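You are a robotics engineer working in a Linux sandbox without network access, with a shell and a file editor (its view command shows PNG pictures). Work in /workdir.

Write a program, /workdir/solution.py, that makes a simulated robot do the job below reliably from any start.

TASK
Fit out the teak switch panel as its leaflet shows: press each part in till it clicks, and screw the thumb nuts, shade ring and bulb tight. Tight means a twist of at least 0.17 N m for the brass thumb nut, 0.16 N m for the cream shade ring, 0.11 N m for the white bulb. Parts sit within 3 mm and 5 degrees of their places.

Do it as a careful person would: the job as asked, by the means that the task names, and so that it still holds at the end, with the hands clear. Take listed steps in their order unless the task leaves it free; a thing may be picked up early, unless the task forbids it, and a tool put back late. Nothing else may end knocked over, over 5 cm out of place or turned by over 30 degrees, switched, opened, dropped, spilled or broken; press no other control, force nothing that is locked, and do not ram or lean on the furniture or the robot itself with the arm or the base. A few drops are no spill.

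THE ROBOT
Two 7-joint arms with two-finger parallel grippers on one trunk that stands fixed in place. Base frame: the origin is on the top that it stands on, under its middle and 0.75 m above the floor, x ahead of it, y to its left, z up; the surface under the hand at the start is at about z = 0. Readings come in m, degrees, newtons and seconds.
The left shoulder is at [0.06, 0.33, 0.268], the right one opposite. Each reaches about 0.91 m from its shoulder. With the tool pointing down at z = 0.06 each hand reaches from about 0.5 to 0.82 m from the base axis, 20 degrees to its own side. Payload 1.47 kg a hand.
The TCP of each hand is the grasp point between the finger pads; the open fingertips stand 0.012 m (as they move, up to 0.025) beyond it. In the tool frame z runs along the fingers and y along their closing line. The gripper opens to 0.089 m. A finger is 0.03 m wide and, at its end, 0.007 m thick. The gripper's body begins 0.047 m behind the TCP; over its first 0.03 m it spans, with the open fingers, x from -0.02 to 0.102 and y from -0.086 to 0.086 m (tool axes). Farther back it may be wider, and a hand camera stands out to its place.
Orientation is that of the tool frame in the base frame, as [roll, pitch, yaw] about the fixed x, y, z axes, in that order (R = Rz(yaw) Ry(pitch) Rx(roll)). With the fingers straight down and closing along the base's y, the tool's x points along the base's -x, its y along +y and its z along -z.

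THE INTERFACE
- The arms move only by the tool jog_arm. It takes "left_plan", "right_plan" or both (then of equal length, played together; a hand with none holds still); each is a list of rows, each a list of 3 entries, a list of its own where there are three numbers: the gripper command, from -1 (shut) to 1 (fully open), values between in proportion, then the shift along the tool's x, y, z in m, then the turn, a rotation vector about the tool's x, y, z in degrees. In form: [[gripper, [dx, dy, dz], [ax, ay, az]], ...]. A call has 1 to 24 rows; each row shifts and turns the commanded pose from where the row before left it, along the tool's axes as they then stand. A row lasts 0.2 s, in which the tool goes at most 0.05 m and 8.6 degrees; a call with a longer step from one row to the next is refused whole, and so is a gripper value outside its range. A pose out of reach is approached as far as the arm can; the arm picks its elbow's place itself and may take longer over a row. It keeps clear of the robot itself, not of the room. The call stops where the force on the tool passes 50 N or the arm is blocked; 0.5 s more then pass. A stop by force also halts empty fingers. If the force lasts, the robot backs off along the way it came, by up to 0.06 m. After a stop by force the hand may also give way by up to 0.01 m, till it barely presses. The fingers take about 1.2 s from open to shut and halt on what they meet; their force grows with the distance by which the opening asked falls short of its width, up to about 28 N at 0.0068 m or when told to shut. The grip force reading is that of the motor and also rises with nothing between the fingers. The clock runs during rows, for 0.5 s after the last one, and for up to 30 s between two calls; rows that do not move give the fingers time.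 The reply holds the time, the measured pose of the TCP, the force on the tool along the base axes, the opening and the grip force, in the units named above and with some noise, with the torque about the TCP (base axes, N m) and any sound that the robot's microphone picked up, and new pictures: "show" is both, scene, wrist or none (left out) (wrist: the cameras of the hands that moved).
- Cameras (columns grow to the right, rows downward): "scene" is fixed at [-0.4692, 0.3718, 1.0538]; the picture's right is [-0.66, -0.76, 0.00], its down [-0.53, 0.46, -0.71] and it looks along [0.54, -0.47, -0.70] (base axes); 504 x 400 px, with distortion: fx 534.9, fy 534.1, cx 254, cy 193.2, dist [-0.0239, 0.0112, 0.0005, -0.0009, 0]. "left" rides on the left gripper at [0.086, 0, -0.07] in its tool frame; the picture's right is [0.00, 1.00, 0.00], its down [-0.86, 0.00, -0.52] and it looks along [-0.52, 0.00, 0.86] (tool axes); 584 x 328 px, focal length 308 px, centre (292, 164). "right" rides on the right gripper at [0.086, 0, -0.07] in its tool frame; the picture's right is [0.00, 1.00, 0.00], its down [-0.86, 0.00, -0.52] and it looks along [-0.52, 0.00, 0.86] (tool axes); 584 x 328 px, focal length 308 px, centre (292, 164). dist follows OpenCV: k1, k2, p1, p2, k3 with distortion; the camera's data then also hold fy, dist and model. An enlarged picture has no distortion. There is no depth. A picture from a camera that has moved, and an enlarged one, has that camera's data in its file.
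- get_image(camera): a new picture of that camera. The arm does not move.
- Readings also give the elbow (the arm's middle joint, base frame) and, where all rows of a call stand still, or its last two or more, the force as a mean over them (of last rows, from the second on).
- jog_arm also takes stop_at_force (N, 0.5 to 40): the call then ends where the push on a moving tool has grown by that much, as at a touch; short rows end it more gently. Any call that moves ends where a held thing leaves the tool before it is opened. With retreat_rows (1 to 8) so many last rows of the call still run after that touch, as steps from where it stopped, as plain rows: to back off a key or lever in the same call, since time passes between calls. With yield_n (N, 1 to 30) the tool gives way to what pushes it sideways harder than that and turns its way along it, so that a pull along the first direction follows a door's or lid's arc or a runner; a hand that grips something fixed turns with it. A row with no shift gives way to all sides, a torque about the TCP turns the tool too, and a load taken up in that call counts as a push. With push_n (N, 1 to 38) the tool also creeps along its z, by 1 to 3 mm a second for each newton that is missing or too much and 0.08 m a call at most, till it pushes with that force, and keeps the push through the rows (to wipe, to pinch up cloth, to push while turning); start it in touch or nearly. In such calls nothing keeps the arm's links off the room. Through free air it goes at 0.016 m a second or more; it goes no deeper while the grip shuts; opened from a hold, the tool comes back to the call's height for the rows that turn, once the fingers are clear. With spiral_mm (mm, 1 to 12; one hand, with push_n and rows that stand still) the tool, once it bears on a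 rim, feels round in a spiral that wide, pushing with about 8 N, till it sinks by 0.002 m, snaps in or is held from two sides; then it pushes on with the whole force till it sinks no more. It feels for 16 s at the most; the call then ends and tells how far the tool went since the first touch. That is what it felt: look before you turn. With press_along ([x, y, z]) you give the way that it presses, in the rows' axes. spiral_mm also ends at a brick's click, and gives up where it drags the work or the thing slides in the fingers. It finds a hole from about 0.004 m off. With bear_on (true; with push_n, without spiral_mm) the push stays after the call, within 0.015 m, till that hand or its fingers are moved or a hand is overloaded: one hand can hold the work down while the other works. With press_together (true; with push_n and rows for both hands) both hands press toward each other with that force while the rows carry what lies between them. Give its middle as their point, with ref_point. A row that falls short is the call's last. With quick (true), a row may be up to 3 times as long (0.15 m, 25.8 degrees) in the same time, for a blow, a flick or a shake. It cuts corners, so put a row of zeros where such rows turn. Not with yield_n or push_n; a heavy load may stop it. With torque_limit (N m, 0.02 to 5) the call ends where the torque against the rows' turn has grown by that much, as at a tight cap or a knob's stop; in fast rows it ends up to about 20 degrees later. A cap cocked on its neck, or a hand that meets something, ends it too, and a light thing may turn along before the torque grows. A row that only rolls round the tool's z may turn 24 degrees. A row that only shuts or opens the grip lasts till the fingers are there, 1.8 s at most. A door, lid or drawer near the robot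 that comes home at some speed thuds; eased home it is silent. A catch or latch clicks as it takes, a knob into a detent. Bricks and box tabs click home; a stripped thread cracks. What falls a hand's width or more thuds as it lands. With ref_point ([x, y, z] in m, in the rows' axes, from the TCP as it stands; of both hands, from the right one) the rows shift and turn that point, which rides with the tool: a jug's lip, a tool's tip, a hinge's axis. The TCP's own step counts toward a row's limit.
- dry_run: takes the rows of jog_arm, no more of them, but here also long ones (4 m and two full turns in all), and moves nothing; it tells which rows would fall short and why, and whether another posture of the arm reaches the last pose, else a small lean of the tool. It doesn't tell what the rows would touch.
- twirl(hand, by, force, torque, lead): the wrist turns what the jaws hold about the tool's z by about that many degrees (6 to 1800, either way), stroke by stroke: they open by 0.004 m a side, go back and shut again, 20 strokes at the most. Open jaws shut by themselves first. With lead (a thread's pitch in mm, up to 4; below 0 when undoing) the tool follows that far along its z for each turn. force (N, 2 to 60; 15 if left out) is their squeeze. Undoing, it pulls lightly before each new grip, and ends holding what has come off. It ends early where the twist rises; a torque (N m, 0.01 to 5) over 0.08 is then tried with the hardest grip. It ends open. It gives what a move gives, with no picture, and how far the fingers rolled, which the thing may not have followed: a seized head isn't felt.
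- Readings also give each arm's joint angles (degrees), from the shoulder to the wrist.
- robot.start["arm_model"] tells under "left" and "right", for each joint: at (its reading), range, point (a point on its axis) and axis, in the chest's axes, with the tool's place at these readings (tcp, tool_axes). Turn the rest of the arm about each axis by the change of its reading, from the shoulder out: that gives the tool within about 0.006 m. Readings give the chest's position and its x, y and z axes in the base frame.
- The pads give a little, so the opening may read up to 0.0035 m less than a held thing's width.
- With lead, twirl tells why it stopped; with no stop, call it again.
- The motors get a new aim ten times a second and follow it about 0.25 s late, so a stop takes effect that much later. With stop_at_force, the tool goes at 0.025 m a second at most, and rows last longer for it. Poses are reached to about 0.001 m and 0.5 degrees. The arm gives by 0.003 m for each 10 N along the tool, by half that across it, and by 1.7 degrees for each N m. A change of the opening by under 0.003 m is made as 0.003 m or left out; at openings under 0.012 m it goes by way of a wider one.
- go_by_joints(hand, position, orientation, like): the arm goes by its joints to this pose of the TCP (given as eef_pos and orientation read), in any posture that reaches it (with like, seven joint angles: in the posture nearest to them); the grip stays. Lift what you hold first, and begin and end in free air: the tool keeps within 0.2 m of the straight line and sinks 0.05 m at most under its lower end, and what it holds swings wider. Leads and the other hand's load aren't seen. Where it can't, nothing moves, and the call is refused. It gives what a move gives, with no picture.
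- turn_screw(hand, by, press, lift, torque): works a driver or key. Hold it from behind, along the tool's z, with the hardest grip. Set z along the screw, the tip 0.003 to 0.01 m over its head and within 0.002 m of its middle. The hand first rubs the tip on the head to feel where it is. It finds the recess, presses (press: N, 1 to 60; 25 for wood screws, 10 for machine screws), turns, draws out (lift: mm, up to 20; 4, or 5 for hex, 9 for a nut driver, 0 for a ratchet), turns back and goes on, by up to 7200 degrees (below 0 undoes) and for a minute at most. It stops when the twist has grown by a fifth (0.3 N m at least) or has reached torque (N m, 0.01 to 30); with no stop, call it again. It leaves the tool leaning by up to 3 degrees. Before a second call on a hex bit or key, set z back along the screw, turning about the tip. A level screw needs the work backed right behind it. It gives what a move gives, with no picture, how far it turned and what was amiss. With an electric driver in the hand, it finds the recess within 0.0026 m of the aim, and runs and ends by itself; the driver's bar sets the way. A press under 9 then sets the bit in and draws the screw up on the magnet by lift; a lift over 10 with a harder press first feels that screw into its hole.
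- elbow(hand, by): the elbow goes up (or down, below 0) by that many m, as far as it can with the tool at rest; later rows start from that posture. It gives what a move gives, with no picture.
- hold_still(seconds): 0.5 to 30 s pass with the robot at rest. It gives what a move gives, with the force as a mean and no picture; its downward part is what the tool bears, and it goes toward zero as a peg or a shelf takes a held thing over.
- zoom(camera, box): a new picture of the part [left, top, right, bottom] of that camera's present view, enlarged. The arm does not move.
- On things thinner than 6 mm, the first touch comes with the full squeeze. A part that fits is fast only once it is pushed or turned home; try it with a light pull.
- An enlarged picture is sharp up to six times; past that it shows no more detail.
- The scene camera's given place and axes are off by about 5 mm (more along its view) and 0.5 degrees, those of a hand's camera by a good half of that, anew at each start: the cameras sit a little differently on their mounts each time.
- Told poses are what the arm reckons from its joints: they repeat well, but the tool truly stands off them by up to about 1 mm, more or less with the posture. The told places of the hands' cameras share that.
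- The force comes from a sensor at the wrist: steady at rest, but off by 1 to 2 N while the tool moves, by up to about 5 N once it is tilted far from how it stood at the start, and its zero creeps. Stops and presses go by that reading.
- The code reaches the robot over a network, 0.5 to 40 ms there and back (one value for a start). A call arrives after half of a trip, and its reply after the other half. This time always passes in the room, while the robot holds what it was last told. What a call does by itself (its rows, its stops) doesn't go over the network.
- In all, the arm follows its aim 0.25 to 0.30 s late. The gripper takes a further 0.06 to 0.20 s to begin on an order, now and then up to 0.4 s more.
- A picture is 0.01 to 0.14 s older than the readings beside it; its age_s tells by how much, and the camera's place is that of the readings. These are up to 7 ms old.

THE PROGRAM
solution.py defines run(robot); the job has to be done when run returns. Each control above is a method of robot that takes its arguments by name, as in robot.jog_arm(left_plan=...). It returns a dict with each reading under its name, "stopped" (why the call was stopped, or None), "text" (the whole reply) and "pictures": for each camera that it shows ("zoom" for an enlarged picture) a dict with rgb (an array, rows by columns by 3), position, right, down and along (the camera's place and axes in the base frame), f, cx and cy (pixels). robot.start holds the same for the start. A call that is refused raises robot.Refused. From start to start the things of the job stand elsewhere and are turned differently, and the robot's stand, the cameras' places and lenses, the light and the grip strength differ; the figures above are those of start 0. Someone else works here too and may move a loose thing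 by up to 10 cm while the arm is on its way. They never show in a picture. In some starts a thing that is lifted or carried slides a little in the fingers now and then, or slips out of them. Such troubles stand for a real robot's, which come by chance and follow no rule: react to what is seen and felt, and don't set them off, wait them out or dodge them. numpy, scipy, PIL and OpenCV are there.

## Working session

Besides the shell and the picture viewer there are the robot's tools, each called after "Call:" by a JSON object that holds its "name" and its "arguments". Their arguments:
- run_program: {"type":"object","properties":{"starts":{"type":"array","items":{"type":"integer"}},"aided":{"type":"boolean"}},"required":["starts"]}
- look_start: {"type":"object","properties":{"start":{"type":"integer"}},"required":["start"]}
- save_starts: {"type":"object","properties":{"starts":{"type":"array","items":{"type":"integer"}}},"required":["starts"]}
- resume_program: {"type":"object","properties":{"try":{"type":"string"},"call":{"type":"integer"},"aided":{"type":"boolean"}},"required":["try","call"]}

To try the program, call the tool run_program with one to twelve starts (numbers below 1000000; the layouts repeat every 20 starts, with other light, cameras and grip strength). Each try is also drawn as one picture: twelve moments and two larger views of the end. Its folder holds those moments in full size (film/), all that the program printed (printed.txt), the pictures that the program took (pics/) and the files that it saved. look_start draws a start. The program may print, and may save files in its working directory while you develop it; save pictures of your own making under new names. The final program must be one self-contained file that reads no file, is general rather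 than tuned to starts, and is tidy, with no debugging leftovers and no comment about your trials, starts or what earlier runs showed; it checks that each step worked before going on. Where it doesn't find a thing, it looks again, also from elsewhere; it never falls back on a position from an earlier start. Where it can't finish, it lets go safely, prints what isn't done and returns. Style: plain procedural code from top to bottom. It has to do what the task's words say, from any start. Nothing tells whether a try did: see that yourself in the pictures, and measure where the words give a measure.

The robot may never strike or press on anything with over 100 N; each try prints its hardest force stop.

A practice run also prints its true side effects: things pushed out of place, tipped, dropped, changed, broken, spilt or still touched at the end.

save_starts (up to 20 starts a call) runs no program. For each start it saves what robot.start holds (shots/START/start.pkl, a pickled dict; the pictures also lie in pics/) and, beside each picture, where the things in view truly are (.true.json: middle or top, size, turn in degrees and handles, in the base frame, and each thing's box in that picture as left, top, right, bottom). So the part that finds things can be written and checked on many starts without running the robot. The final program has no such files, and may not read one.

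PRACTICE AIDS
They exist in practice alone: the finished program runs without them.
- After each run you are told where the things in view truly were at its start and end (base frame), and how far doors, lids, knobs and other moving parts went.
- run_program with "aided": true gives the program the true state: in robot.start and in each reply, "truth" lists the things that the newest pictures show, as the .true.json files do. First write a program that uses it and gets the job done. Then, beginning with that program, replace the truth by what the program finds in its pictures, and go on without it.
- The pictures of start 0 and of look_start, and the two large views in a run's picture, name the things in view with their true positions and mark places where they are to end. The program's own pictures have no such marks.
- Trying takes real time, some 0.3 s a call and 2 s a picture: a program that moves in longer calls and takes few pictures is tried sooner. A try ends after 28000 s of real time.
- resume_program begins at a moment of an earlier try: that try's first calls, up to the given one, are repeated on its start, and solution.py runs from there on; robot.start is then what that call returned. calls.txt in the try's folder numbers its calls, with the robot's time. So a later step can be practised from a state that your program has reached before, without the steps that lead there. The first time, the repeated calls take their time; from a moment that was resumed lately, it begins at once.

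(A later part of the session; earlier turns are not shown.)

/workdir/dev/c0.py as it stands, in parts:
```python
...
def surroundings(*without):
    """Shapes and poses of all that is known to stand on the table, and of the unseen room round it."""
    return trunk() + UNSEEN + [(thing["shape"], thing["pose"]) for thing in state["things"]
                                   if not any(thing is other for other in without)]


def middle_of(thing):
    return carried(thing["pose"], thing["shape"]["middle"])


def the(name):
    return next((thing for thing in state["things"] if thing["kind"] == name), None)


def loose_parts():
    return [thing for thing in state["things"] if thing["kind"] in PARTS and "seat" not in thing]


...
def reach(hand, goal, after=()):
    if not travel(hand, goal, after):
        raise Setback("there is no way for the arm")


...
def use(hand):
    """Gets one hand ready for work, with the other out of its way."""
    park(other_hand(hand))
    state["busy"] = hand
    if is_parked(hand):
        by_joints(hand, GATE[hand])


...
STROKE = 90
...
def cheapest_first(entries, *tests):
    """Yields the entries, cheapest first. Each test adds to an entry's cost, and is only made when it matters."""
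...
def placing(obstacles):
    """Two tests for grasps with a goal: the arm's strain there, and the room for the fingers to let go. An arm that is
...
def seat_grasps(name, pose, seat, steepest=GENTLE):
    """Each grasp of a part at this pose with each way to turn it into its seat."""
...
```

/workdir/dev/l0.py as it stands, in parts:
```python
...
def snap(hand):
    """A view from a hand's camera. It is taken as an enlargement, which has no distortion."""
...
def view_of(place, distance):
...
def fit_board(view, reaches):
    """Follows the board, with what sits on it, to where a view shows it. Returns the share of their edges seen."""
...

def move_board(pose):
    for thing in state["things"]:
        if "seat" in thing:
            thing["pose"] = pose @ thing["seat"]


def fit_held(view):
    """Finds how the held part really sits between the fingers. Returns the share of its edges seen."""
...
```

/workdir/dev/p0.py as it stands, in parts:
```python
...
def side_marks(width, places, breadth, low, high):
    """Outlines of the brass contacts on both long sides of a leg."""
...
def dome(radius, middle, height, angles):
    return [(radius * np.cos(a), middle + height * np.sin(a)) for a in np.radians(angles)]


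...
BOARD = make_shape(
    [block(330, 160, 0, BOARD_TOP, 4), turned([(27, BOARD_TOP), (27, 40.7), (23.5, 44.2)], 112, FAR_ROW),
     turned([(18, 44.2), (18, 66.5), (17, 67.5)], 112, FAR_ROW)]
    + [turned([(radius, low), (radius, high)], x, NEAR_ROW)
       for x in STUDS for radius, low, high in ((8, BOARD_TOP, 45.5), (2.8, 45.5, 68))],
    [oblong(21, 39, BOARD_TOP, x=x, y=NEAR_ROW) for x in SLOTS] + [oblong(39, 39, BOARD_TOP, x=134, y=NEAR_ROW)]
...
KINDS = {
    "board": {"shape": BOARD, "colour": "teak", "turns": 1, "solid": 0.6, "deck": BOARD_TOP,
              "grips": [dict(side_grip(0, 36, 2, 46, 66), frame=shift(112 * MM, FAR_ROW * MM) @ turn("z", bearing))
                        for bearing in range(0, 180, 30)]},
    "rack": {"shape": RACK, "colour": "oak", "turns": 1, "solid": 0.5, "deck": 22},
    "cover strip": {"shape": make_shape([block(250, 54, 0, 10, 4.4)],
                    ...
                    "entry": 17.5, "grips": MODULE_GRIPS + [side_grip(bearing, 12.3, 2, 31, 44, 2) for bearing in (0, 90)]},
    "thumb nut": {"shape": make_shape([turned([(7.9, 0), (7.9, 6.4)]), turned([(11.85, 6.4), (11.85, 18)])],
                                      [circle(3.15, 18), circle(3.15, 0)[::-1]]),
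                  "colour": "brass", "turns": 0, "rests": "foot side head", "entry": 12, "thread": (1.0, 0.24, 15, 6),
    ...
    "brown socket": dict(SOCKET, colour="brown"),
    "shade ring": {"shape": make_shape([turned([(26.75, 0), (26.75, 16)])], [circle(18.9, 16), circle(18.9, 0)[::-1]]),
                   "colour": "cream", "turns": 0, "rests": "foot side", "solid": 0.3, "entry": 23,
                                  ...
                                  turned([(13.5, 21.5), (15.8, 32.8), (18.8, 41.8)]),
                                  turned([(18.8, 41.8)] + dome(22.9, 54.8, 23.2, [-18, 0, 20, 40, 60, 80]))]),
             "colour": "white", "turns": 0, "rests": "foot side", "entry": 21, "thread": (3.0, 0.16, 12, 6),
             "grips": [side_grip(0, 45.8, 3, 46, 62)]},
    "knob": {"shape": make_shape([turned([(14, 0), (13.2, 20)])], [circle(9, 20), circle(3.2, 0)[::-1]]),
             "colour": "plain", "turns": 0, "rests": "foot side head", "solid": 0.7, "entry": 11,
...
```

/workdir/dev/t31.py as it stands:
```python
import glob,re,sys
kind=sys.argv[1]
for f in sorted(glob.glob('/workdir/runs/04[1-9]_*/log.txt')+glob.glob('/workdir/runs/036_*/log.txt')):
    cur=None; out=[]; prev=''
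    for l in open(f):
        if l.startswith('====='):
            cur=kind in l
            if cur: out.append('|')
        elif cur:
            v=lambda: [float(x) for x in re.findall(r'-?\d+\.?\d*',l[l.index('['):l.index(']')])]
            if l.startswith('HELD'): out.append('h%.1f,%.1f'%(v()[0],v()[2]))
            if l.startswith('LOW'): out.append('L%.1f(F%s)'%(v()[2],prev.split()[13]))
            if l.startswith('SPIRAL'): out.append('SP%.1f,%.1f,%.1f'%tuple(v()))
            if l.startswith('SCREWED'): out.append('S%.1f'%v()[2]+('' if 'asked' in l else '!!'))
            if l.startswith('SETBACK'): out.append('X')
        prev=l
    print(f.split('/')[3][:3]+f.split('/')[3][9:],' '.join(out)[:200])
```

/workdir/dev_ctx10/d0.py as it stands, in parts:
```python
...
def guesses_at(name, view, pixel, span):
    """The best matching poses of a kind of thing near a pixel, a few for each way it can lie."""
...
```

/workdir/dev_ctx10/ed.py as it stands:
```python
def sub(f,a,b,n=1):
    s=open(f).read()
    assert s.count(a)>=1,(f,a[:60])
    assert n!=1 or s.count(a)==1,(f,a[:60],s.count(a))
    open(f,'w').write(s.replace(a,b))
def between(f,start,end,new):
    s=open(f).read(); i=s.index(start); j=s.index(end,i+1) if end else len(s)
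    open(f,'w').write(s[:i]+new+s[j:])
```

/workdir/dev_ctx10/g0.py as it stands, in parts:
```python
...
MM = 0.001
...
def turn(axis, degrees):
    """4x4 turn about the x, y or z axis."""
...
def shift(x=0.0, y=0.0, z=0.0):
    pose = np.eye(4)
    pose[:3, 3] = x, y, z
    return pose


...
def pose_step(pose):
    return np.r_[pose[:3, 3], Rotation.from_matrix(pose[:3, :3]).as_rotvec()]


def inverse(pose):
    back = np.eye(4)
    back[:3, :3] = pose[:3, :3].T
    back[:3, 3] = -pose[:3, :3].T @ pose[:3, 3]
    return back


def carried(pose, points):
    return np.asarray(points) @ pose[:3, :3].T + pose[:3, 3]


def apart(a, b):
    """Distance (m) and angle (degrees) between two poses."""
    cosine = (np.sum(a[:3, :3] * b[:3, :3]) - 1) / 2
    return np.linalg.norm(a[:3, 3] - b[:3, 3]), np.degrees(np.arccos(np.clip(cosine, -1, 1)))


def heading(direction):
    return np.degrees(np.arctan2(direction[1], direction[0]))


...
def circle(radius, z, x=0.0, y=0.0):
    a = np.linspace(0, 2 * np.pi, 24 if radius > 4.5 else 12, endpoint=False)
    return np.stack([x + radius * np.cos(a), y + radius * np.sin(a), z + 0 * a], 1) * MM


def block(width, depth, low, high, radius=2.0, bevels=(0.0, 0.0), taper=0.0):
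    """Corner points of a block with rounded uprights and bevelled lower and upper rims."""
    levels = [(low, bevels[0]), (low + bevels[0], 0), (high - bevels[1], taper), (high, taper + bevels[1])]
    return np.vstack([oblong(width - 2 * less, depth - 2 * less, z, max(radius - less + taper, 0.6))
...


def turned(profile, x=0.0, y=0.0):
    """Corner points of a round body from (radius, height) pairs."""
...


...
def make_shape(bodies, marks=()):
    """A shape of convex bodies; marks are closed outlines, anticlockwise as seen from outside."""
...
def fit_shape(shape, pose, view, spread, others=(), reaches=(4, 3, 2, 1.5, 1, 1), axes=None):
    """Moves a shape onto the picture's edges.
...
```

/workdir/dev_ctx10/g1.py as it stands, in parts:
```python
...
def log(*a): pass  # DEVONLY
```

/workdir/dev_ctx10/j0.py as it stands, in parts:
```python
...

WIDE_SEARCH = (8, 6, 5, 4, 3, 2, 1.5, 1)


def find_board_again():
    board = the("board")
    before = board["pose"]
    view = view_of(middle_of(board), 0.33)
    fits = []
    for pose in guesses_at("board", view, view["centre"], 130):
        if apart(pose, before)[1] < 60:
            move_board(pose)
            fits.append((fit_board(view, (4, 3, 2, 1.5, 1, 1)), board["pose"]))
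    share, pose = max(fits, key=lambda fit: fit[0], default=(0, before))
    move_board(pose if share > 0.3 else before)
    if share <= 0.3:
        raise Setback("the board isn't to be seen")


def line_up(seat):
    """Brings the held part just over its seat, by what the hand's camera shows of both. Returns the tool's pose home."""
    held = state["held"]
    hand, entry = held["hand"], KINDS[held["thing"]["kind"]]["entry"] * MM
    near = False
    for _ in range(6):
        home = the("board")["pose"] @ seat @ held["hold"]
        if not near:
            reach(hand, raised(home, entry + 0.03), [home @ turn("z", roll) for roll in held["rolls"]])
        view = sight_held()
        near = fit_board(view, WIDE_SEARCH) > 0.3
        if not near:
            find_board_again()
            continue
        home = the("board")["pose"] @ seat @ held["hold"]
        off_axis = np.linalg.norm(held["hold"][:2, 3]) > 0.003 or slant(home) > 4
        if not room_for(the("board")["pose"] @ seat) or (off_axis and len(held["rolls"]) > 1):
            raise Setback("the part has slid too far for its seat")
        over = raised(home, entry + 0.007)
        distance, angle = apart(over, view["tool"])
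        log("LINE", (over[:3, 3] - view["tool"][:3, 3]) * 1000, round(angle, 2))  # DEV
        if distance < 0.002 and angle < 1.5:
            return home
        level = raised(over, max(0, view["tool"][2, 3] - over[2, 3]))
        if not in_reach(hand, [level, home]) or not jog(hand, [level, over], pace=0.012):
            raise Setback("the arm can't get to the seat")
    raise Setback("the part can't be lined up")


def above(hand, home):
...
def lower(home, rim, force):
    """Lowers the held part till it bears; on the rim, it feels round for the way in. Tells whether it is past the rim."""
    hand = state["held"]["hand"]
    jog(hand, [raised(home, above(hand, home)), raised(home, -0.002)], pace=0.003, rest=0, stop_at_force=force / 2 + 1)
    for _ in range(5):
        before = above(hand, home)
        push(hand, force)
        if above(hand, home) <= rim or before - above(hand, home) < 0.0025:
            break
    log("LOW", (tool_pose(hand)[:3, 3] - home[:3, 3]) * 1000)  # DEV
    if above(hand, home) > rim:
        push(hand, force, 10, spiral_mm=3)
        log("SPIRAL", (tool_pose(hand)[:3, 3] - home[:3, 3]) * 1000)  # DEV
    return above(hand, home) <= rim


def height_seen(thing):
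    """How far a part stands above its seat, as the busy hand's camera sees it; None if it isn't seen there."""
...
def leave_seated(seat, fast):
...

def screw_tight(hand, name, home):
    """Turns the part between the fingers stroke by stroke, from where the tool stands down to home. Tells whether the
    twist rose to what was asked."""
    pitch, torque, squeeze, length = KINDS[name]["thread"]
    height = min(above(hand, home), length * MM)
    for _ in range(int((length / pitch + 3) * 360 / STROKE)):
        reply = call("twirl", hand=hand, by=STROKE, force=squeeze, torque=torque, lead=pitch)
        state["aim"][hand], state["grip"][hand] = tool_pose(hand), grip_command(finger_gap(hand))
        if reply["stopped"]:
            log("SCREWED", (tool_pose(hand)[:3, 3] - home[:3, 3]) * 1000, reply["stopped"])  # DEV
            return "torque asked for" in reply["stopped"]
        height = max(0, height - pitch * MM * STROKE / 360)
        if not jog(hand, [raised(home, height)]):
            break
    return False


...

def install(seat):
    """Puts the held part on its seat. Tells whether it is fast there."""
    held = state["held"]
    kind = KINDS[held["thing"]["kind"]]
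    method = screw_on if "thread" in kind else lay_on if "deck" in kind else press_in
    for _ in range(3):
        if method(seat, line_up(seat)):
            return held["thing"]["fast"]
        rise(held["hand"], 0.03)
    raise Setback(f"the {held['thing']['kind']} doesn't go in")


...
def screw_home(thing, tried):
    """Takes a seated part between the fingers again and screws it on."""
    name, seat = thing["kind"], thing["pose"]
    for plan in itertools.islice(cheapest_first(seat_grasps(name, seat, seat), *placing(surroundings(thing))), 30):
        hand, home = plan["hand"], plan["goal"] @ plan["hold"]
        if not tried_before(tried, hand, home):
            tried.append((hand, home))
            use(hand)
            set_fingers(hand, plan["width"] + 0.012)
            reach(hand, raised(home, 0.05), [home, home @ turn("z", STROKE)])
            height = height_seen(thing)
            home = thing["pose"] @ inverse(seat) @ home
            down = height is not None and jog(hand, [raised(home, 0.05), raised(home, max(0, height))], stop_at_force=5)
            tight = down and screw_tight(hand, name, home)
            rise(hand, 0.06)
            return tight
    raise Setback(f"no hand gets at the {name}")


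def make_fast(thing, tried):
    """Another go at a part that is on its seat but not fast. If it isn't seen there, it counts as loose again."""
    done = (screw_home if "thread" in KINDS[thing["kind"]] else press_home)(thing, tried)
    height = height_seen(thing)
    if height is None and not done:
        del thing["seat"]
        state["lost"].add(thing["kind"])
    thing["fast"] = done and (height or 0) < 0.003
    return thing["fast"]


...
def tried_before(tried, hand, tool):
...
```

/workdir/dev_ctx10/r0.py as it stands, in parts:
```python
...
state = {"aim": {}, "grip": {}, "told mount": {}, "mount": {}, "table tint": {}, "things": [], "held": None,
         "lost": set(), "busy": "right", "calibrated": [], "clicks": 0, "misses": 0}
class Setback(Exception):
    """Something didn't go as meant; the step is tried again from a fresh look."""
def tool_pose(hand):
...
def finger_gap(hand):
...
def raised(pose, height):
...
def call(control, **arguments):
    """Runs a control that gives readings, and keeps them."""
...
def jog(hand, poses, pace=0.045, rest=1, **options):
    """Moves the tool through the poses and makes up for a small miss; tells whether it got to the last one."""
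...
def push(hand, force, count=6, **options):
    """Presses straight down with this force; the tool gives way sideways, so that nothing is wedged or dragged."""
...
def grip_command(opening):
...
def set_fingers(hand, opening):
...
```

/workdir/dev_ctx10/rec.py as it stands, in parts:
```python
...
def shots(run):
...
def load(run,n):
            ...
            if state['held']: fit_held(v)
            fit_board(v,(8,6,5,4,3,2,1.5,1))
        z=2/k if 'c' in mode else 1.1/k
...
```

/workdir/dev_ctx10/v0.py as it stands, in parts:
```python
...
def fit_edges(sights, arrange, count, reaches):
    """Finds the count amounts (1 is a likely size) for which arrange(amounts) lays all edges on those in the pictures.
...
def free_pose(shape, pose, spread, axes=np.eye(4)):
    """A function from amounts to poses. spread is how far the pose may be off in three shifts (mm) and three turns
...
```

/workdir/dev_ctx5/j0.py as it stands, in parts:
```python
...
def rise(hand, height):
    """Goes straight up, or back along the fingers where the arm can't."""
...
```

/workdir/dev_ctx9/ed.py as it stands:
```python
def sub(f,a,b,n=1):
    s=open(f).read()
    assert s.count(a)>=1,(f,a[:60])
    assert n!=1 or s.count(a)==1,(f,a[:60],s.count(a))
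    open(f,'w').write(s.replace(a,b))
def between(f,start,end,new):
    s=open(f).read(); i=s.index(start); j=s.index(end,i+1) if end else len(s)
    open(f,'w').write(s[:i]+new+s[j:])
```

View /workdir/tmp/o.png

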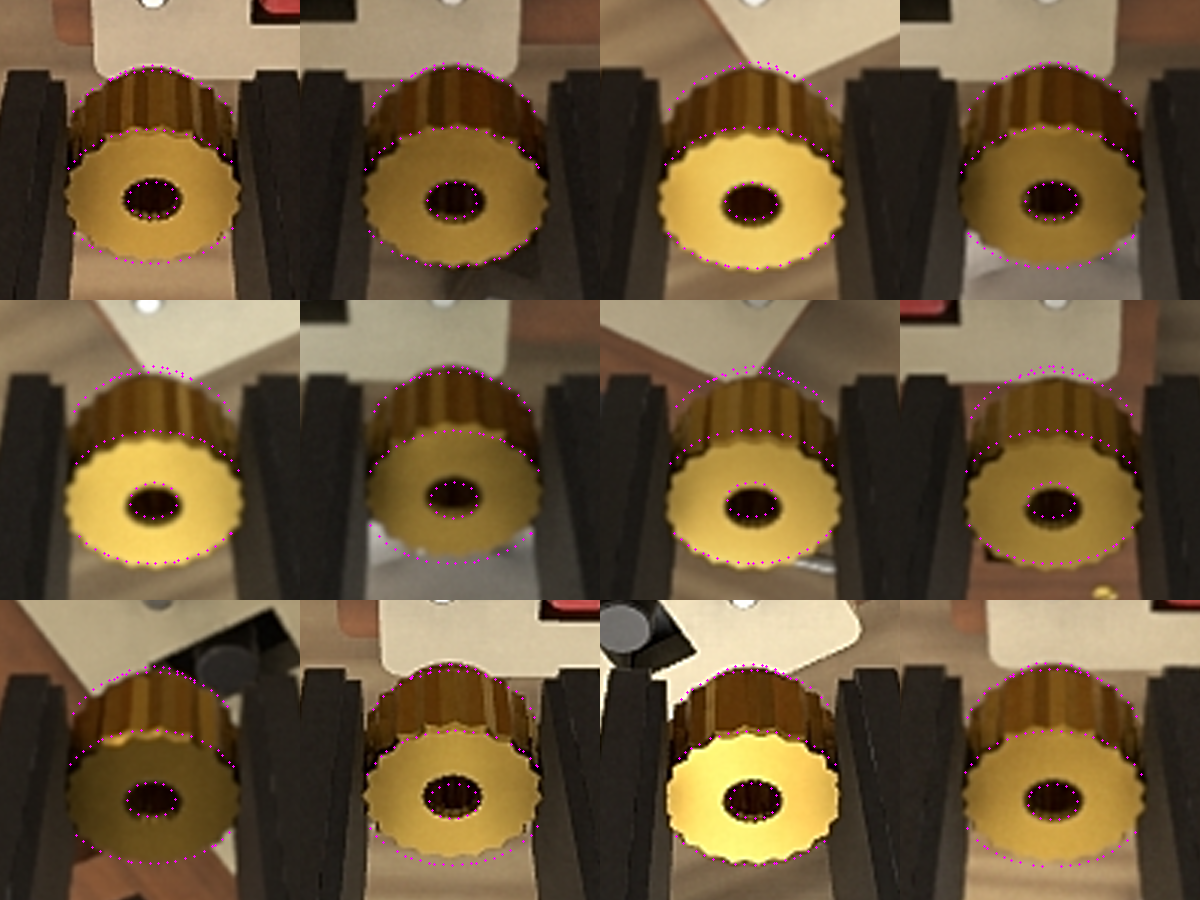

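```bash
cd /workdir/dev; cat > t33.py <<'E'
from rec import *
import l0
l0.log=lambda *a:None
def firsts(pats=('04[1-9]_*','036_*')):
    C={}
    for d in sorted(sum((glob.glob('/workdir/runs/'+p) for p in pats),[])):
        run=os.path.basename(d); S=shots(run)[0]; prev=None
        for n,s in enumerate(S):
            k=s['held'] and s['held']['thing']['kind']
            if k and prev!=k: C.setdefault(k,[]).append((run,n))
            prev=k
    return C
if __name__=='__main__':
    for k,cs in firsts().items():
        if len(sys.argv)>1 and k not in sys.argv[1:]: continue
        D=[]
        for run,n in cs[-50:]:
            v=load(run,n); sh=KINDS[k]['shape']; p0=carried(inverse(state['held']['hold']),sh['middle']); h0=state['held']['hold']
            for i in range(3): s=fit_held(v)
            D.append([*(carried(inverse(state['held']['hold']),sh['middle'])-p0)*1000,np.degrees(pose_step(inverse(state['held']['hold'])@h0)[4]),s])
        D=np.array(D); med=np.median(D,0)
        print(f'{k:14}',len(D),'median',med.round(2),'mad',(1.48*np.median(abs(D-med),0)).round(2),flush=True)
E
OMP_NUM_THREADS=1 timeout 570 python3 t33.py
```

```text
red module     39 median [-0.69 -0.04  1.56 -0.29  0.67] mad [0.78 0.14 0.62 0.9  0.05]
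white module   50 median [ 0.36  0.05 -0.24  0.1   0.63] mad [0.65 0.13 0.6  0.86 0.05]
brown module   50 median [-0.32 -0.03  0.78  0.25  0.65] mad [0.64 0.18 0.68 1.28 0.09]
bell module    44 median [-0.37  0.    1.45  0.08  0.74] mad [0.84 0.19 0.65 1.32 0.08]
charger        50 median [-0.58 -0.12  0.69  0.04  0.84] mad [0.68 0.27 0.87 0.69 0.08]
cover strip    33 median [ 0.08 -0.02 -0.36  0.21  0.87] mad [0.5  0.26 0.59 0.24 0.03]
thumb nut      50 median [-0.71 -0.03  0.77  0.27  0.74] mad [0.67 0.15 0.98 0.79 0.06]
fuse carrier   50 median [-0.25 -0.01  0.03 -0.47  0.74] mad [0.52 0.17 0.49 0.28 0.04]
white socket   29 median [ 0.5  -0.06 -0.78 -0.02  0.77] mad [0.63 0.24 0.71 0.26 0.06]
brown socket   31 median [ 0.07 -0.08 -0.31 -0.1   0.68] mad [0.41 0.24 0.51 0.3  0.06]
shade ring     32 median [-1.5  -0.13  1.22 -1.16  0.66] mad [0.63 0.17 0.57 0.35 0.02]
regulator      31 median [-0.44  0.04  0.4   0.78  0.66] mad [0.97 0.19 0.72 0.7  0.07]
bulb           32 median [ 0.4  -0.14 -1.08 -0.53  0.64] mad [0.57 0.21 0.58 0.37 0.06]
knob           28 median [-1.03 -0.03  0.53 -0.39  0.73] mad [0.69 0.14 0.93 1.46 0.05]
night light    49 median [ 0.13 -0.1  -0.07  0.58  0.74] mad [0.5  0.21 0.72 0.73 0.05]
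```

```bash
cd /workdir/dev; cat > t34.py <<'E'
from t33 import *
def bell(p): return make_shape([block(20.2,38.2,0,18,1.5,(2,0)),block(p[0],p[1],p[2],p[3],p[4],(p[5],p[6])),turned([(p[7],p[3]),(p[8],p[10]-1),(p[9],p[10])])],side_marks(20.2,(-10.1,10.1),5.4,7.5,12.3))
def sw(p): return make_shape([block(20.2,38.2,0,18,1.5,(2,0)),block(p[0],p[1],p[2],p[3],p[4],(p[5],p[6])),block(p[7],p[8],p[3],p[9],p[10],(0,p[11]),p[12])],side_marks(20.2,(-10.1,10.1),5.4,7.5,12.3))
M={'thumb nut':(lambda p:make_shape([turned([(p[0],0),(p[0],p[1])]),turned([(p[2],p[1]),(p[2],p[4])])],[circle(p[3],p[4]),circle(p[3],0)[::-1]]),[7.9,6.4,11.85,3.15,18]),
'shade ring':(lambda p:make_shape([turned([(p[0],0),(p[1],p[3])])],[circle(p[2],p[3]),circle(p[2],0)[::-1]]),[26.75,26.75,18.9,16]),
'knob':(lambda p:make_shape([turned([(p[0],0),(p[1],p[3])])],[circle(p[2],p[3]),circle(3.2,0)[::-1]]),[14,13.2,9,20]),
'bulb':(lambda p:make_shape([turned([(11.1,0),(12.6,2),(12.6,21.5)]),turned([(13.5,21.5),(15.8,32.8),(18.8,41.8)]),turned([(18.8,41.8)]+dome(p[0],p[1],p[2],[-18,0,20,40,60,80]))]),[22.9,54.8,23.2]),
'bell module':(bell,[24,46,18,30.2,1.7,1,1,6.3,6,5.2,44]),
'red module':(sw,[24,46,18,30.2,1.7,1,1,13,23.6,44,2,1,1.2])}
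F=firsts()
for k in sys.argv[1:]:
    C=[]
    for run,n in F[k][-44:]:
        v=load(run,n); C.append((v,v['tool']@inverse(state['held']['hold']),surroundings()[3:]))
    shape,p=M[k]; p=np.array(p,float)
    def score(p,show=False):
        sh=shape(p); out=[];D=[]
        for v,po,o in C:
            ax=v['camera']
            f=fit_shape(sh,po,[v],(0.7,1.5,0,0,0,0) if not show else (1.5,1.5,3,0,0,0),o,(5,3,2,1.5,1,1,1,1),ax); out.append(f[1])
            D.append(carried(inverse(ax)@f[0],sh['middle'])-carried(inverse(ax)@po,sh['middle']))
        if show: print(k,'median shift (camera axes)',np.median(D,0)*1000,'share',np.mean(out).round(3))
        return np.mean(out)
    score(p,True); best=score(p)
    for step in (0.4,0.4,0.2,0.2,0.1):
        for i in range(len(p)):
            for s in (step,-step):
                q=p.copy(); q[i]+=s; c=score(q)
                if c>best+0.001: best,p=c,q; break
    print(p.round(2),round(best,3),flush=True); score(p,True)
E
export OMP_NUM_THREADS=1; timeout 570 python3 t34.py "thumb nut" "shade ring" knob bulb > ../tmp/a.txt 2>&1 & timeout 570 python3 t34.py "bell module" "red module" > ../tmp/b.txt 2>&1; wait; cat ../tmp/a.txt ../tmp/b.txt
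```

```text
thumb nut median shift (camera axes) [0.04  0.224 1.6  ] share 0.767
[ 6.9   6.6  11.25  3.55 18.6 ] 0.858
thumb nut median shift (camera axes) [-0.014 -0.339  0.341] share 0.861
shade ring median shift (camera axes) [-0.131  0.172  0.494] share 0.624
[26.45 26.75 19.7  16.2 ] 0.68
shade ring median shift (camera axes) [-0.093  0.148  0.126] share 0.689
knob median shift (camera axes) [-0.041  0.489  1.049] share 0.729
[13.8 12.6  9.2 19.4] 0.803
knob median shift (camera axes) [-0.077  0.612  0.058] share 0.81
bulb median shift (camera axes) [-0.137  0.146 -0.803] share 0.617
[23.3 54.2 24. ] 0.652
bulb median shift (camera axes) [-0.172  0.422  0.108] share 0.663
bell module median shift (camera axes) [-0.002 -0.195  1.462] share 0.691
[24.  45.2 17.6 29.8  1.3  1.   1.4  6.3  6.   4.8 43.6] 0.699
bell module median shift (camera axes) [-0.008 -0.231  0.647] share 0.707
red module median shift (camera axes) [-0.044 -0.114  1.875] share 0.656
[23.6 45.2 17.8 30.4  1.7  1.   1.6 12.2 23.2 43.4  2.   1.   1.2] 0.657
red module median shift (camera axes) [-0.047 -0.132  0.246] share 0.661
```

```bash
cd /workdir/dev; python3 t31.py "shade ring" | awk 'NF>1{printf "%s ; ", $0} END{print ""}' | sed 's/| //g' | fold -w 220; echo; python3 t31.py "bulb" | awk 'NF>1{printf "%s ; ", $0} END{print ""}' | sed 's/| //g' | fold -w 220; echo; python3 t31.py "knob" | awk 'NF>1{printf "%s ; ", $0} END{print ""}' | sed 's/| //g' | fold -w 220
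```

```text
036110 h0.7,0.6 h-0.0,-0.1 L3.2(F5.1) S-1.1 ; 036117 h-0.7,0.4 h0.1,-0.3 L3.2(F2.3) S-0.2 ; 03614 h-1.2,0.9 h-0.5,0.6 L2.5(F6.7) S1.0 ; 03615 h-1.0,0.8 h-0.1,0.1 L5.4(F0.3) S0.3 ; 03619 h-0.5,1.0 h-0.3,0.2 L2.4(F4.0) S-0
.0 ; 041104 h-0.7,0.3 h0.0,-0.1 L6.3(F0.1) S-0.7 ; 041110 h-1.3,0.8 h0.1,-0.2 L3.2(F7.1) S-0.5 ; 041112 h-0.1,0.5 h-0.0,-0.1 L6.5(F0.9) S-0.1 ; 041118 h-1.1,1.5 h-0.3,0.3 L2.6(F5.3) S-0.6 ; 04116 h-0.8,0.9 h-0.2,0.1 L2.9
(F5.6) S-1.5 ; 04119 h-1.1,1.0 h-0.3,0.2 L6.4(F4.1) S-0.6 ; 042101 h-0.1,-0.3 h-1.5,1.1 h-0.4,0.3 L2.3(F6.9) S-0.5 ; 042102 h-0.3,0.6 h-0.3,0.2 L2.8(F7.4) S0.2 ; 042103 h-1.2,1.5 h-0.2,0.1 L2.4(F5.7) S-0.5 ; 042105 h-0.5
,1.4 h-0.3,0.3 L2.5(F5.1) S-0.8 ; 042107 h0.1,0.3 h-0.0,-0.1 L3.5(F4.2) S0.9 ; 042108 h-0.3,0.7 h-1.6,0.6 h-0.2,0.1 L2.4(F7.3) S0.2 ; 042109 h-1.7,0.5 h-0.1,0.1 L2.8(F6.7) S-0.8 ; 042111 h-0.3,0.5 h-0.3,0.3 L2.7(F2.7) S-
0.2 ; 042113 h-1.4,0.8 h-0.2,0.2 L2.1(F2.8) S-0.1 ; 043124 h-0.8,1.4 h-0.6,0.6 L2.1(F6.9) S-0.3 ; 043125 h-1.1,1.6 h-0.5,0.5 L2.3(F3.0) S0.2 ; 043126 h-0.1,0.7 h-0.1,-0.1 L2.5(F9.4) S-0.6 ; 043127 h-1.0,0.9 h-0.3,0.2 L2.
8(F3.3) S-1.3 ; 043130 h-0.9,1.4 h-0.2,0.1 L2.9(F6.4) S0.4 ; 043134 h-1.2,1.3 h-1.8,0.4 h0.1,-0.1 L2.7(F6.7) S-0.2 ; 043135 h-1.1,0.6 h-0.0,0.0 L2.9(F4.8) S-1.2 ; 043137 h-1.2,1.0 h-0.2,0.1 L3.0(F5.7) S-0.2 ; 043139 h-0.
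6,0.4 h-0.3,0.3 L2.9(F3.8) S0.3 ; 

036110 h-1.0,-0.1 h0.1,-0.1 L6.7(F6.3) S-0.4 ; 036117 h1.1,-0.9 h-0.0,0.0 L7.0(F6.4) S-0.7 ; 03614 h1.1,-1.3 h0.5,-0.2 L6.7(F5.9) S-0.1 ; 03615 h0.3,-0.4 h0.2,0.2 L6.4(F6.7) S-0.5 ; 03619 h-0.2,-0.9 h0.4,-0.1 L6.3(F6.1) 
S0.6 ; 041104 h-0.6,-0.5 h0.2,-0.0 L6.5(F6.3) S0.2 ; 041110 h-0.2,-0.9 h0.5,-0.4 L6.5(F6.7) S0.4 ; 041112 h-1.4,0.1 h0.0,-1.1 h0.4,-0.2 L7.1(F6.5) S-0.6 ; 041118 h0.1,-0.4 h0.1,-0.0 L6.1(F4.6) S-0.4 ; 04116 h-0.2,-0.9 h0
.1,-0.1 L6.1(F4.6) S0.3 ; 04119 h0.2,-0.3 h0.4,-0.3 L6.7(F4.5) S0.3 ; 042101 h0.5,-1.0 h0.2,-0.2 L6.9(F5.8) S-0.5 ; 042102 h0.3,-0.6 h0.5,-0.4 L6.4(F5.7) S-0.1 ; 042103 h0.5,-1.2 h0.6,-0.3 L6.6(F6.3) S0.3 ; 042105 h0.7,1
.6 h-0.2,0.2 L7.0(F4.6) S1.1 ; 042107 h-0.1,-1.1 h0.1,-0.1 L6.4(F5.9) S0.2 ; 042108 h-2.2,0.7 h0.1,-0.8 h0.2,-0.1 L6.4(F3.9) S0.2 ; 042109 h0.4,-1.0 h0.0,0.1 L6.7(F3.4) S1.5 ; 042111 h-0.1,-0.7 h0.7,-0.5 L6.3(F8.0) S-0.8
 ; 042113 h0.4,-0.3 h-0.1,-0.1 L6.3(F5.9) S0.6 ; 043124 h-0.0,-0.5 h0.2,-0.1 L6.0(F4.9) S0.9 ; 043125 h-0.9,-0.3 h-0.0,0.1 L5.9(F5.8) S0.5 ; 043126 h0.3,-1.0 h0.4,-0.3 L6.8(F5.4) S0.1 ; 043127 h0.8,-1.0 h0.3,-0.2 L6.4(F5
.9) S0.2 ; 043130 h0.2,-0.6 h0.5,-0.4 L6.3(F6.4) S-0.4 ; 043134 h0.5,-1.0 h0.7,-0.4 L6.9(F4.2) S1.3 ; 043135 h-0.4,-0.9 h0.2,0.1 L6.2(F7.4) S-0.2 ; 043137 h-0.2,-0.7 h0.2,-0.1 L6.6(F4.9) S-0.3 ; 043139 h0.9,0.7 h1.0,-1.1
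 X h0.2,-0.1 h-0.8,0.2 h0.3,-0.3 L5.7(F7.3) S0.2 ; 

036110 X X X X X X X X X X X X X X ; 036117 h-0.8,1.0 h-0.3,0.3 L7.2(F11.6) SP-1.2,0.2,0.6 ; 03614 h-0.7,0.1 h-0.1,0.0 L0.8(F10.7) ; 03615 h-0.8,0.6 h-0.2,0.3 L4.4(F1.2) ; 03619 h-0.5,-0.3 h0.1,-0.1 L0.7(F14.8) ; 041104 
h-0.7,0.6 h-0.2,0.2 L4.1(F10.1) h0.9,2.3 ; 041110 h-1.2,0.3 h-0.2,0.2 L0.9(F4.8) ; 041112 h-1.4,0.1 h-0.0,0.1 L0.3(F12.2) ; 041118 h-1.7,0.1 h-0.1,0.0 L0.9(F10.7) ; 04116 h-0.6,-0.4 h0.2,-0.2 L1.2(F14.5) ; 04119 h-0.9,-0
.3 h0.0,-0.1 L-0.2(F10.9) ; 042101 h-1.1,0.6 h-0.0,0.1 L3.7(F11.9) h-10.1,-2.1 ; 042102 X h-1.3,0.6 h-0.0,-0.2 L2.1(F1.1) ; 042103 h-1.2,1.1 h-0.2,0.3 L0.6(F3.1) ; 042105 h-0.7,0.2 h-0.1,0.2 L2.3(F4.1) ; 042107 h-1.9,1.0
 h-0.4,0.2 L3.2(F3.5) ; 042108 h-0.8,-0.4 h0.3,-0.3 L1.7(F9.7) ; 042109 h-0.7,1.1 h-0.3,0.4 L0.5(F1.4) ; 042111 h0.8,0.1 h0.1,-0.1 L-0.4(F18.7) ; 042113 h-0.2,0.6 h-0.1,0.1 L0.5(F13.0) ; 043124 h-0.4,1.3 h-0.5,0.5 L4.3(F
9.3) ; 043125 h-1.1,-0.0 h-0.1,0.1 L0.9(F6.1) ; 043126 h-0.7,-0.4 h0.3,-0.3 L1.2(F11.5) ; 043127 h-1.7,1.0 h-0.6,0.3 L1.8(F3.6) ; 043130 h-1.1,1.2 h-0.1,-0.2 L1.1(F4.8) ; 043134 h-0.8,-0.8 h0.4,-0.4 L1.5(F13.5) ; 043135 
h-0.7,0.3 h-0.1,0.1 L2.7(F0.9) ; 043137 h-0.8,0.8 h-0.3,0.3 L4.5(F1.6) ; 043139 h-1.2,0.7 h-0.1,-0.0 L-0.8(F11.2) ; 
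```

```bash
cd /workdir/dev; python3 - <<'E'
import glob,collections
R=collections.defaultdict(list)
for f in sorted(glob.glob('/workdir/runs/04[1-9]_*/log.txt')+glob.glob('/workdir/runs/036_*/log.txt')):
    n=0; last=None
    for l in open(f):
        if l.startswith('====='): cur=l.split("'")[1]; n=0
        if ' twi ' in l[:14]: n+=1
        if l.startswith('SCREWED'): last=(n,'asked' in l); n=0
        if l.startswith('SEEN') and last:
            fits=eval(l[l.index('['):]); b=max(fits,key=lambda x:x[1]); R[cur].append((last[0],b[0],b[1]) if last[1] else ('no',last[0])); last=None
for k,v in R.items():
    ok=[x for x in v if x[0]!='no']; print(k,'strokes',sorted(collections.Counter(x[0] for x in ok).items()),[x for x in v if x[0]=='no']); print('  heights',sorted(x[1] for x in ok)[::6],max(x[1] for x in ok),'shares',sorted(x[2] for x in ok)[:8])
E
grep -h "SCREWED" ../runs/0{36,41,42,43}_*/log.txt | sed 's/.*\] //' | sort | uniq -c; grep -h "twi " ../runs/043_start124/log.txt | grep STOP | cut -c60-520
```

```text
thumb nut strokes [(24, 1), (25, 54), (26, 7)] [('no', 13), ('no', 2)]
  heights [-1.1, -0.6, -0.4, -0.1, 0.3, 0.6, 0.8, 1.0, 1.2, 1.5, 1.8] 6.4 shares [0.36, 0.64, 0.65, 0.68, 0.69, 0.69, 0.69, 0.7]
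shade ring strokes [(8, 23), (9, 6)] []
  heights [-0.8, -0.4, -0.3, -0.3, -0.1] 0.4 shares [0.83, 0.84, 0.84, 0.85, 0.85, 0.86, 0.86, 0.86]
bulb strokes [(8, 29)] []
  heights [-1.1, -0.7, -0.4, -0.3, -0.1] 0.1 shares [0.53, 0.71, 0.74, 0.74, 0.75, 0.75, 0.75, 0.76]
      1 the arm has no room for the strokes
      1 the grip shut on nothing
    120 the twist at the wrist rose to the torque asked for
0.9 T -0.01 0.05 0.01 g 0.0343 0.0 q 35 -27 19 167 13 40 3 {'by': 90, 'force': 15, 'torque': 0.24, 'lead': 1.0} STOP ['fingers rolled: 20.0', 'strokes: 2', 'stopped: the twist at the wrist rose to the torque asked for']
3 1.2 T 0.03 0.04 0.00 g 0.0343 0.1 q 40 12 30 129 -9 41 22 {'by': 90, 'force': 15, 'torque': 0.24, 'lead': 1.0} STOP ['fingers rolled: 10.0', 'strokes: 2', 'stopped: the twist at the wrist rose to the torque asked for']
0.3 0.0 T 0.04 -0.03 0.00 g 0.0741 0.1 q 14 -14 28 160 12 33 86 {'by': 90, 'force': 15, 'torque': 0.23, 'lead': 2.0} STOP ['fingers rolled: 62.0', 'strokes: 3', 'stopped: the twist at the wrist rose to the torque asked for']
.2 0.0 T -0.04 -0.06 0.01 g 0.0663 0.1 q 20 -22 19 158 11 44 29 {'by': 90, 'force': 12, 'torque': 0.16, 'lead': 3.0} STOP ['fingers rolled: 61.0', 'strokes: 3', 'stopped: the twist at the wrist rose to the torque asked for']
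```

```bash
cd /workdir/dev; python3 - <<'E'
from ed import *
sub('p0.py','''[turned([(7.9, 0), (7.9, 6.4)]), turned([(11.85, 6.4), (11.85, 18)])],
                                      [circle(3.15, 18), circle(3.15, 0)[::-1]]),''','''[turned([(7.6, 0), (7.6, 6.5)]), turned([(11.3, 6.5), (11.3, 18.3)])],
                                      [circle(3.5, 18.3), circle(3.5, 0)[::-1]]),''')
sub('p0.py','[turned([(26.75, 0), (26.75, 16)])], [circle(18.9, 16), circle(18.9, 0)[::-1]]','[turned([(26.6, 0), (26.6, 16)])], [circle(19.6, 16), circle(19.6, 0)[::-1]]')
sub('p0.py','[turned([(14, 0), (13.2, 20)])], [circle(9, 20), circle','[turned([(13.8, 0), (12.7, 19.6)])], [circle(9.2, 19.6), circle')
sub('p0.py','dome(22.9, 54.8, 23.2,','dome(23.2, 54.4, 23.8,')
between('j0.py','    for _ in range(5):\n        before = above','    log("LOW"','''    heights = [np.inf, above(hand, home)]
    for _ in range(6):
        push(hand, force)
        heights.append(above(hand, home))
        if heights[-1] <= rim or heights[-3] - heights[-1] < 0.0025:
            break
''')
between('j0.py','def screw_tight','def install','''def screw_tight(hand, thing, home):
    """Turns the part between the fingers stroke by stroke, from where the tool stands down to home. Tells whether the
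    twist rose to what was asked."""
    pitch, torque, squeeze, length = KINDS[thing["kind"]]["thread"]
    height = min(above(hand, home), length * MM)
    for _ in range(int((length / pitch + 3) * 360 / STROKE)):
        reply = call("twirl", hand=hand, by=STROKE, force=squeeze, torque=torque, lead=pitch)
        state["aim"][hand], state["grip"][hand] = tool_pose(hand), grip_command(finger_gap(hand))
        if reply["stopped"]:
            log("SCREWED", (tool_pose(hand)[:3, 3] - home[:3, 3]) * 1000, reply["stopped"], thing.get("wound"))  # DEV
            return "torque asked for" in reply["stopped"]
        thing["wound"] = thing.get("wound", 0) + pitch * STROKE / 360 / length
        height = max(0, height - pitch * MM * STROKE / 360)
        if not jog(hand, [raised(home, height)]):
            break
    return False


def is_down(thing, height):
    """Whether a part has gone all the way: by the share of its thread that it has run down, or by the height seen."""
    return thing.get("wound", 0) > 0.8 or (height or 0) < 0.003


def screw_on(seat, home):
    """Screws the held part on. Returns it once it is on its thread; if it isn't, it is still held."""
    hand, thing = state["held"]["hand"], state["held"]["thing"]
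    kind = KINDS[thing["kind"]]
    if not lower(home, min(kind["thread"][3] + 3, kind["entry"] - 4.3) * MM, 6):
        return None
    foot = tool_pose(hand) @ inverse(state["held"]["hold"])
    tight = screw_tight(hand, thing, shift(*foot[:2, 3], home[2, 3]) @ turn("z", heading(home[:, 0])) @ turn("x", 180))
    leave_seated(seat, False)
    thing["fast"] = is_down(thing, height_seen(thing)) and tight
    return thing


''')
between('j0.py','    name, seat = thing["kind"], thing["pose"]\n    for plan in itertools.islice(cheapest_first(seat_grasps','def make_fast','''    name, seat = thing["kind"], thing["pose"]
    plans = cheapest_first(seat_grasps(name, seat, seat), *placing(surroundings(thing)))
    plan = next((plan for plan in plans if not tried_before(tried, plan["hand"], plan["goal"] @ plan["hold"])), None)
    if not plan:
        raise Setback(f"no hand gets at the {name}")
    hand, home = plan["hand"], plan["goal"] @ plan["hold"]
    tried.append((hand, home))
    use(hand)
    set_fingers(hand, plan["width"] + 0.012)
    reach(hand, raised(home, 0.05), [home, home @ turn("z", STROKE)])
    height = height_seen(thing)
    home = thing["pose"] @ inverse(seat) @ home
    down = height is not None and jog(hand, [raised(home, 0.05), raised(home, max(0, height))], stop_at_force=5)
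    tight = down and screw_tight(hand, thing, home)
    rise(hand, 0.06)
    return tight


''')
sub('j0.py','thing["fast"] = done and (height or 0) < 0.003','thing["fast"] = done and is_down(thing, height)')
E
grep -n "fit_board(" *.py | grep -v "^t[0-9]\|^rec\|^x" | cut -c1-170; python3 - <<'E'
from rec import *
S=shots('043_start120')[0]
print([t for t in S[61]['truth'] if 'board' in t['name']])
E
```

```text
j0.py:242:            fits.append((fit_board(view, (4, 3, 2, 1.5, 1, 1)), board["pose"]))
j0.py:259:        near = fit_board(view, WIDE_SEARCH) > 0.3
j0.py:303:    fit_board(view, (6, 4, 3, 2, 1.5, 1))
j0.py:547:    if not plan or np.linalg.norm(step) > 0.04 or fit_board(snap(plan["hand"]), WIDE_SEARCH) <= 0.3:
j0.py:557:    if fit_board(snap(hand), WIDE_SEARCH) <= 0.3:
l0.py:184:def fit_board(view, reaches):
[{'name': 'teak board', 'centre': [0.276, -0.344, 0.034], 'size': [0.33, 0.16, 0.068], 'yaw': -91.0, 'tilt': 0, 'foot_top_z': [0.0, 0.068]}]
```

```bash
cd /workdir/dev; python3 - <<'E'
from ed import *
between('l0.py','def fit_board(','def move_board','''def board_fit(view, pose, reaches):
    """The share of their edges seen, and the pose, at which the board and what sits on it best match a view."""
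    fixed = [thing for thing in state["things"] if "seat" in thing]
    posed = free_pose(BOARD, pose, (5, 5, 0, 0, 0, 1))
    hiding = view["robot"] + [(thing["shape"], pose @ thing["seat"]) for thing in fixed]
    hiding += [(thing["shape"], thing["pose"]) for thing in loose_parts()]
    if state["held"]:
        hiding.append((dict(state["held"]["thing"]["shape"], halo=MM), view["tool"] @ inverse(state["held"]["hold"])))
    amounts, share, _ = fit_edges([(thing["shape"], view, hiding) for thing in fixed],
                                  lambda amounts: [posed(amounts) @ thing["seat"] for thing in fixed], 3, reaches)
    return share, posed(amounts)


def follow_board(view):
    """Follows the board, which slides at a light push, to where a view shows it. Tells whether it is seen."""
    before = the("board")["pose"]
    fits = [board_fit(view, before @ shift(x * MM, y * MM), (8, 6, 5, 4, 3, 2, 1.5, 1))
            for x, y in ((0, 0), (6, 0), (-6, 0), (0, 6), (0, -6))]
    share, pose = board_fit(view, max(fits, key=lambda fit: fit[0] - 6 * apart(fit[1], before)[0])[1], (3, 2, 1.5, 1))
    log("BOARD", ((pose - before)[:2, 3] * 1000).round(2), round(apart(pose, before)[1], 2), round(share, 2), [round(float(f[0]), 2) for f in fits])  # DEV
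    if share > 0.3:
        move_board(pose)
    return share > 0.3


''')
between('j0.py','WIDE_SEARCH = (8','def line_up','''
def find_board_again():
    board = the("board")
    view = view_of(middle_of(board), 0.33)
    fits = [board_fit(view, pose, (4, 3, 2, 1.5, 1, 1)) for pose in guesses_at("board", view, view["centre"], 130)
            if apart(pose, board["pose"])[1] < 60]
    share, pose = max(fits, key=lambda fit: fit[0], default=(0, None))
    if share <= 0.3:
        raise Setback("the board isn't to be seen")
    move_board(pose)


''')
sub('j0.py','near = fit_board(view, WIDE_SEARCH) > 0.3','near = follow_board(view)')
sub('j0.py','    fit_board(view, (6, 4, 3, 2, 1.5, 1))\n','    follow_board(view)\n')
sub('j0.py','fit_board(snap(plan["hand"]), WIDE_SEARCH) <= 0.3:','not follow_board(snap(plan["hand"])):')
sub('j0.py','if fit_board(snap(hand), WIDE_SEARCH) <= 0.3:','if not follow_board(snap(hand)):')
sub('rec.py','fit_board(v,(8,6,5,4,3,2,1.5,1))','follow_board(v)')
E
cat > t35.py <<'E'
from rec import *
import l0,time
l0.log=lambda *a:None
rng=np.random.default_rng(int(sys.argv[2])); R=[]
for d in sorted(glob.glob('/workdir/runs/'+sys.argv[1])):
    run=os.path.basename(d); S=shots(run)[0]; L=open(d+'/log.txt').read()
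    for n,s in enumerate(S):
        if f'SHOT {n}\nBOARD' not in L and not (s['held'] and 'BOARD' in L.split(f'SHOT {n}\n')[1].split('\n')[1]): continue
        if rng.random()>0.2: continue
        v=load(run,n)
        if state['held']: fit_held(v)
        p0=the('board')['pose']; s1,p1=board_fit(v,p0,(8,6,5,4,3,2,1.5,1))
        t0=time.time(); follow_board(v); t0=time.time()-t0; p2=the('board')['pose']
        at=inverse(p0)@v['tool']
        d=lambda a,b:np.linalg.norm((a@at-b@at)[:2,3])*1000
        pp=shift(*turn('z',rng.uniform(0,360))[:2,0]*rng.uniform(.004,.011))@p2
        s3,p3=board_fit(v,pp,(8,6,5,4,3,2,1.5,1)); move_board(pp); follow_board(v); p4=the('board')['pose']
        R.append((d(p1,p2),d(p3,p2),d(p4,p2),t0))
        if R[-1][0]>1 or R[-1][2]>1.5: print(run,n,np.round(R[-1],1),round(s1,2),flush=True)
R=np.array(R); print(len(R),'single vs multi',np.percentile(R[:,0],[50,90,100]).round(2),'perturbed: single ok',(R[:,1]<1).mean().round(2),'multi ok',(R[:,2]<1).mean().round(2),'time',R[:,3].mean().round(2))
E
export OMP_NUM_THREADS=1; timeout 570 python3 t35.py '043_*' 0 > ../tmp/a.txt 2>&1 & timeout 570 python3 t35.py '042_*' 1 > ../tmp/b.txt 2>&1; wait; tail -12 ../tmp/a.txt ../tmp/b.txt 2>/dev/null || (tail -n 12 ../tmp/a.txt; tail -n 12 ../tmp/b.txt)
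```

```text
043_start124 50 [0.  8.8 6.4 0.6] 0.79
043_start124 85 [ 0.  14.2 10.9  1. ] 0.84
043_start125 40 [ 0.  12.1  6.9  0.5] 0.72
043_start125 79 [0.  8.7 7.5 0.8] 0.81
043_start125 93 [0.  7.4 7.7 1. ] 0.83
043_start126 17 [ 0.  12.1  8.3  0.2] 0.82
043_start127 34 [ 0.  12.4  7.9  0.5] 0.71
043_start130 38 [ 0.4 11.3  3.5  0.4] 0.72
043_start134 62 [0.  9.5 3.6 0.6] 0.87
043_start139 124 [ 0.  13.1  4.8  0.9] 0.8
119 single vs multi [0.02 0.09 0.83] perturbed: single ok 0.31 multi ok 0.92 time 0.67
042_start101 74 [ 0.  12.5 11.5  0.9] 0.82
042_start101 101 [0.  9.  6.  0.8] 0.85
042_start108 115 [ 0.   8.3 12.   0.7] 0.73
042_start113 29 [ 0.  10.2  2.7  0.3] 0.8
042_start113 46 [ 0.  11.7  4.9  0.6] 0.75
042_start113 75 [ 0.  12.   8.9  0.6] 0.84
116 single vs multi [0.01 0.08 0.39] perturbed: single ok 0.36 multi ok 0.95 time 0.67
```

```bash
cd /workdir/dev; python3 - <<'E'
from ed import *
between('l0.py','    before = the("board")["pose"]\n    fits = [board_fit','    if share > 0.3:\n        move_board','''    before = pose = the("board")["pose"]
    for _ in range(3):
        starts = [pose] + [shift(*0.0065 * turn("z", angle)[:2, 0]) @ pose for angle in range(0, 360, 60)]
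        fits = [board_fit(view, start, (7, 5, 4, 3, 2, 1.5)) for start in starts]
        share, pose = board_fit(view, max(fits, key=lambda fit: fit[0] - 5 * apart(fit[1], before)[0])[1], (2, 1.5, 1, 1))
        if apart(pose, starts[0])[0] < 0.002:
            break
    log("BOARD", ((pose - before)[:2, 3] * 1000).round(2), round(apart(pose, before)[1], 2), round(share, 2), [round(float(f[0]), 2) for f in fits])  # DEV
''')
E
export OMP_NUM_THREADS=1; timeout 570 python3 t35.py '043_*' 0 > ../tmp/a.txt 2>&1 & timeout 570 python3 t35.py '042_*' 1 > ../tmp/b.txt 2>&1; wait; tail -n 8 ../tmp/a.txt; tail -n 8 ../tmp/b.txt; timeout 300 python3 t33.py "thumb nut" "shade ring" knob bulb
```

```text
119 single vs multi [0.02 0.08 0.83] perturbed: single ok 0.31 multi ok 1.0 time 0.69
116 single vs multi [0.02 0.09 0.42] perturbed: single ok 0.35 multi ok 1.0 time 0.65
thumb nut      50 median [-0.35 -0.03  0.63  0.08  0.84] mad [0.42 0.13 0.31 0.96 0.08]
shade ring     32 median [-0.21 -0.12 -0.23 -0.04  0.69] mad [0.64 0.25 0.51 0.41 0.02]
bulb           32 median [-0.2  -0.21 -0.31 -0.19  0.69] mad [0.53 0.29 0.53 0.29 0.03]
knob           28 median [-0.8  -0.09  0.22  0.27  0.8 ] mad [0.58 0.25 0.61 0.43 0.06]
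```

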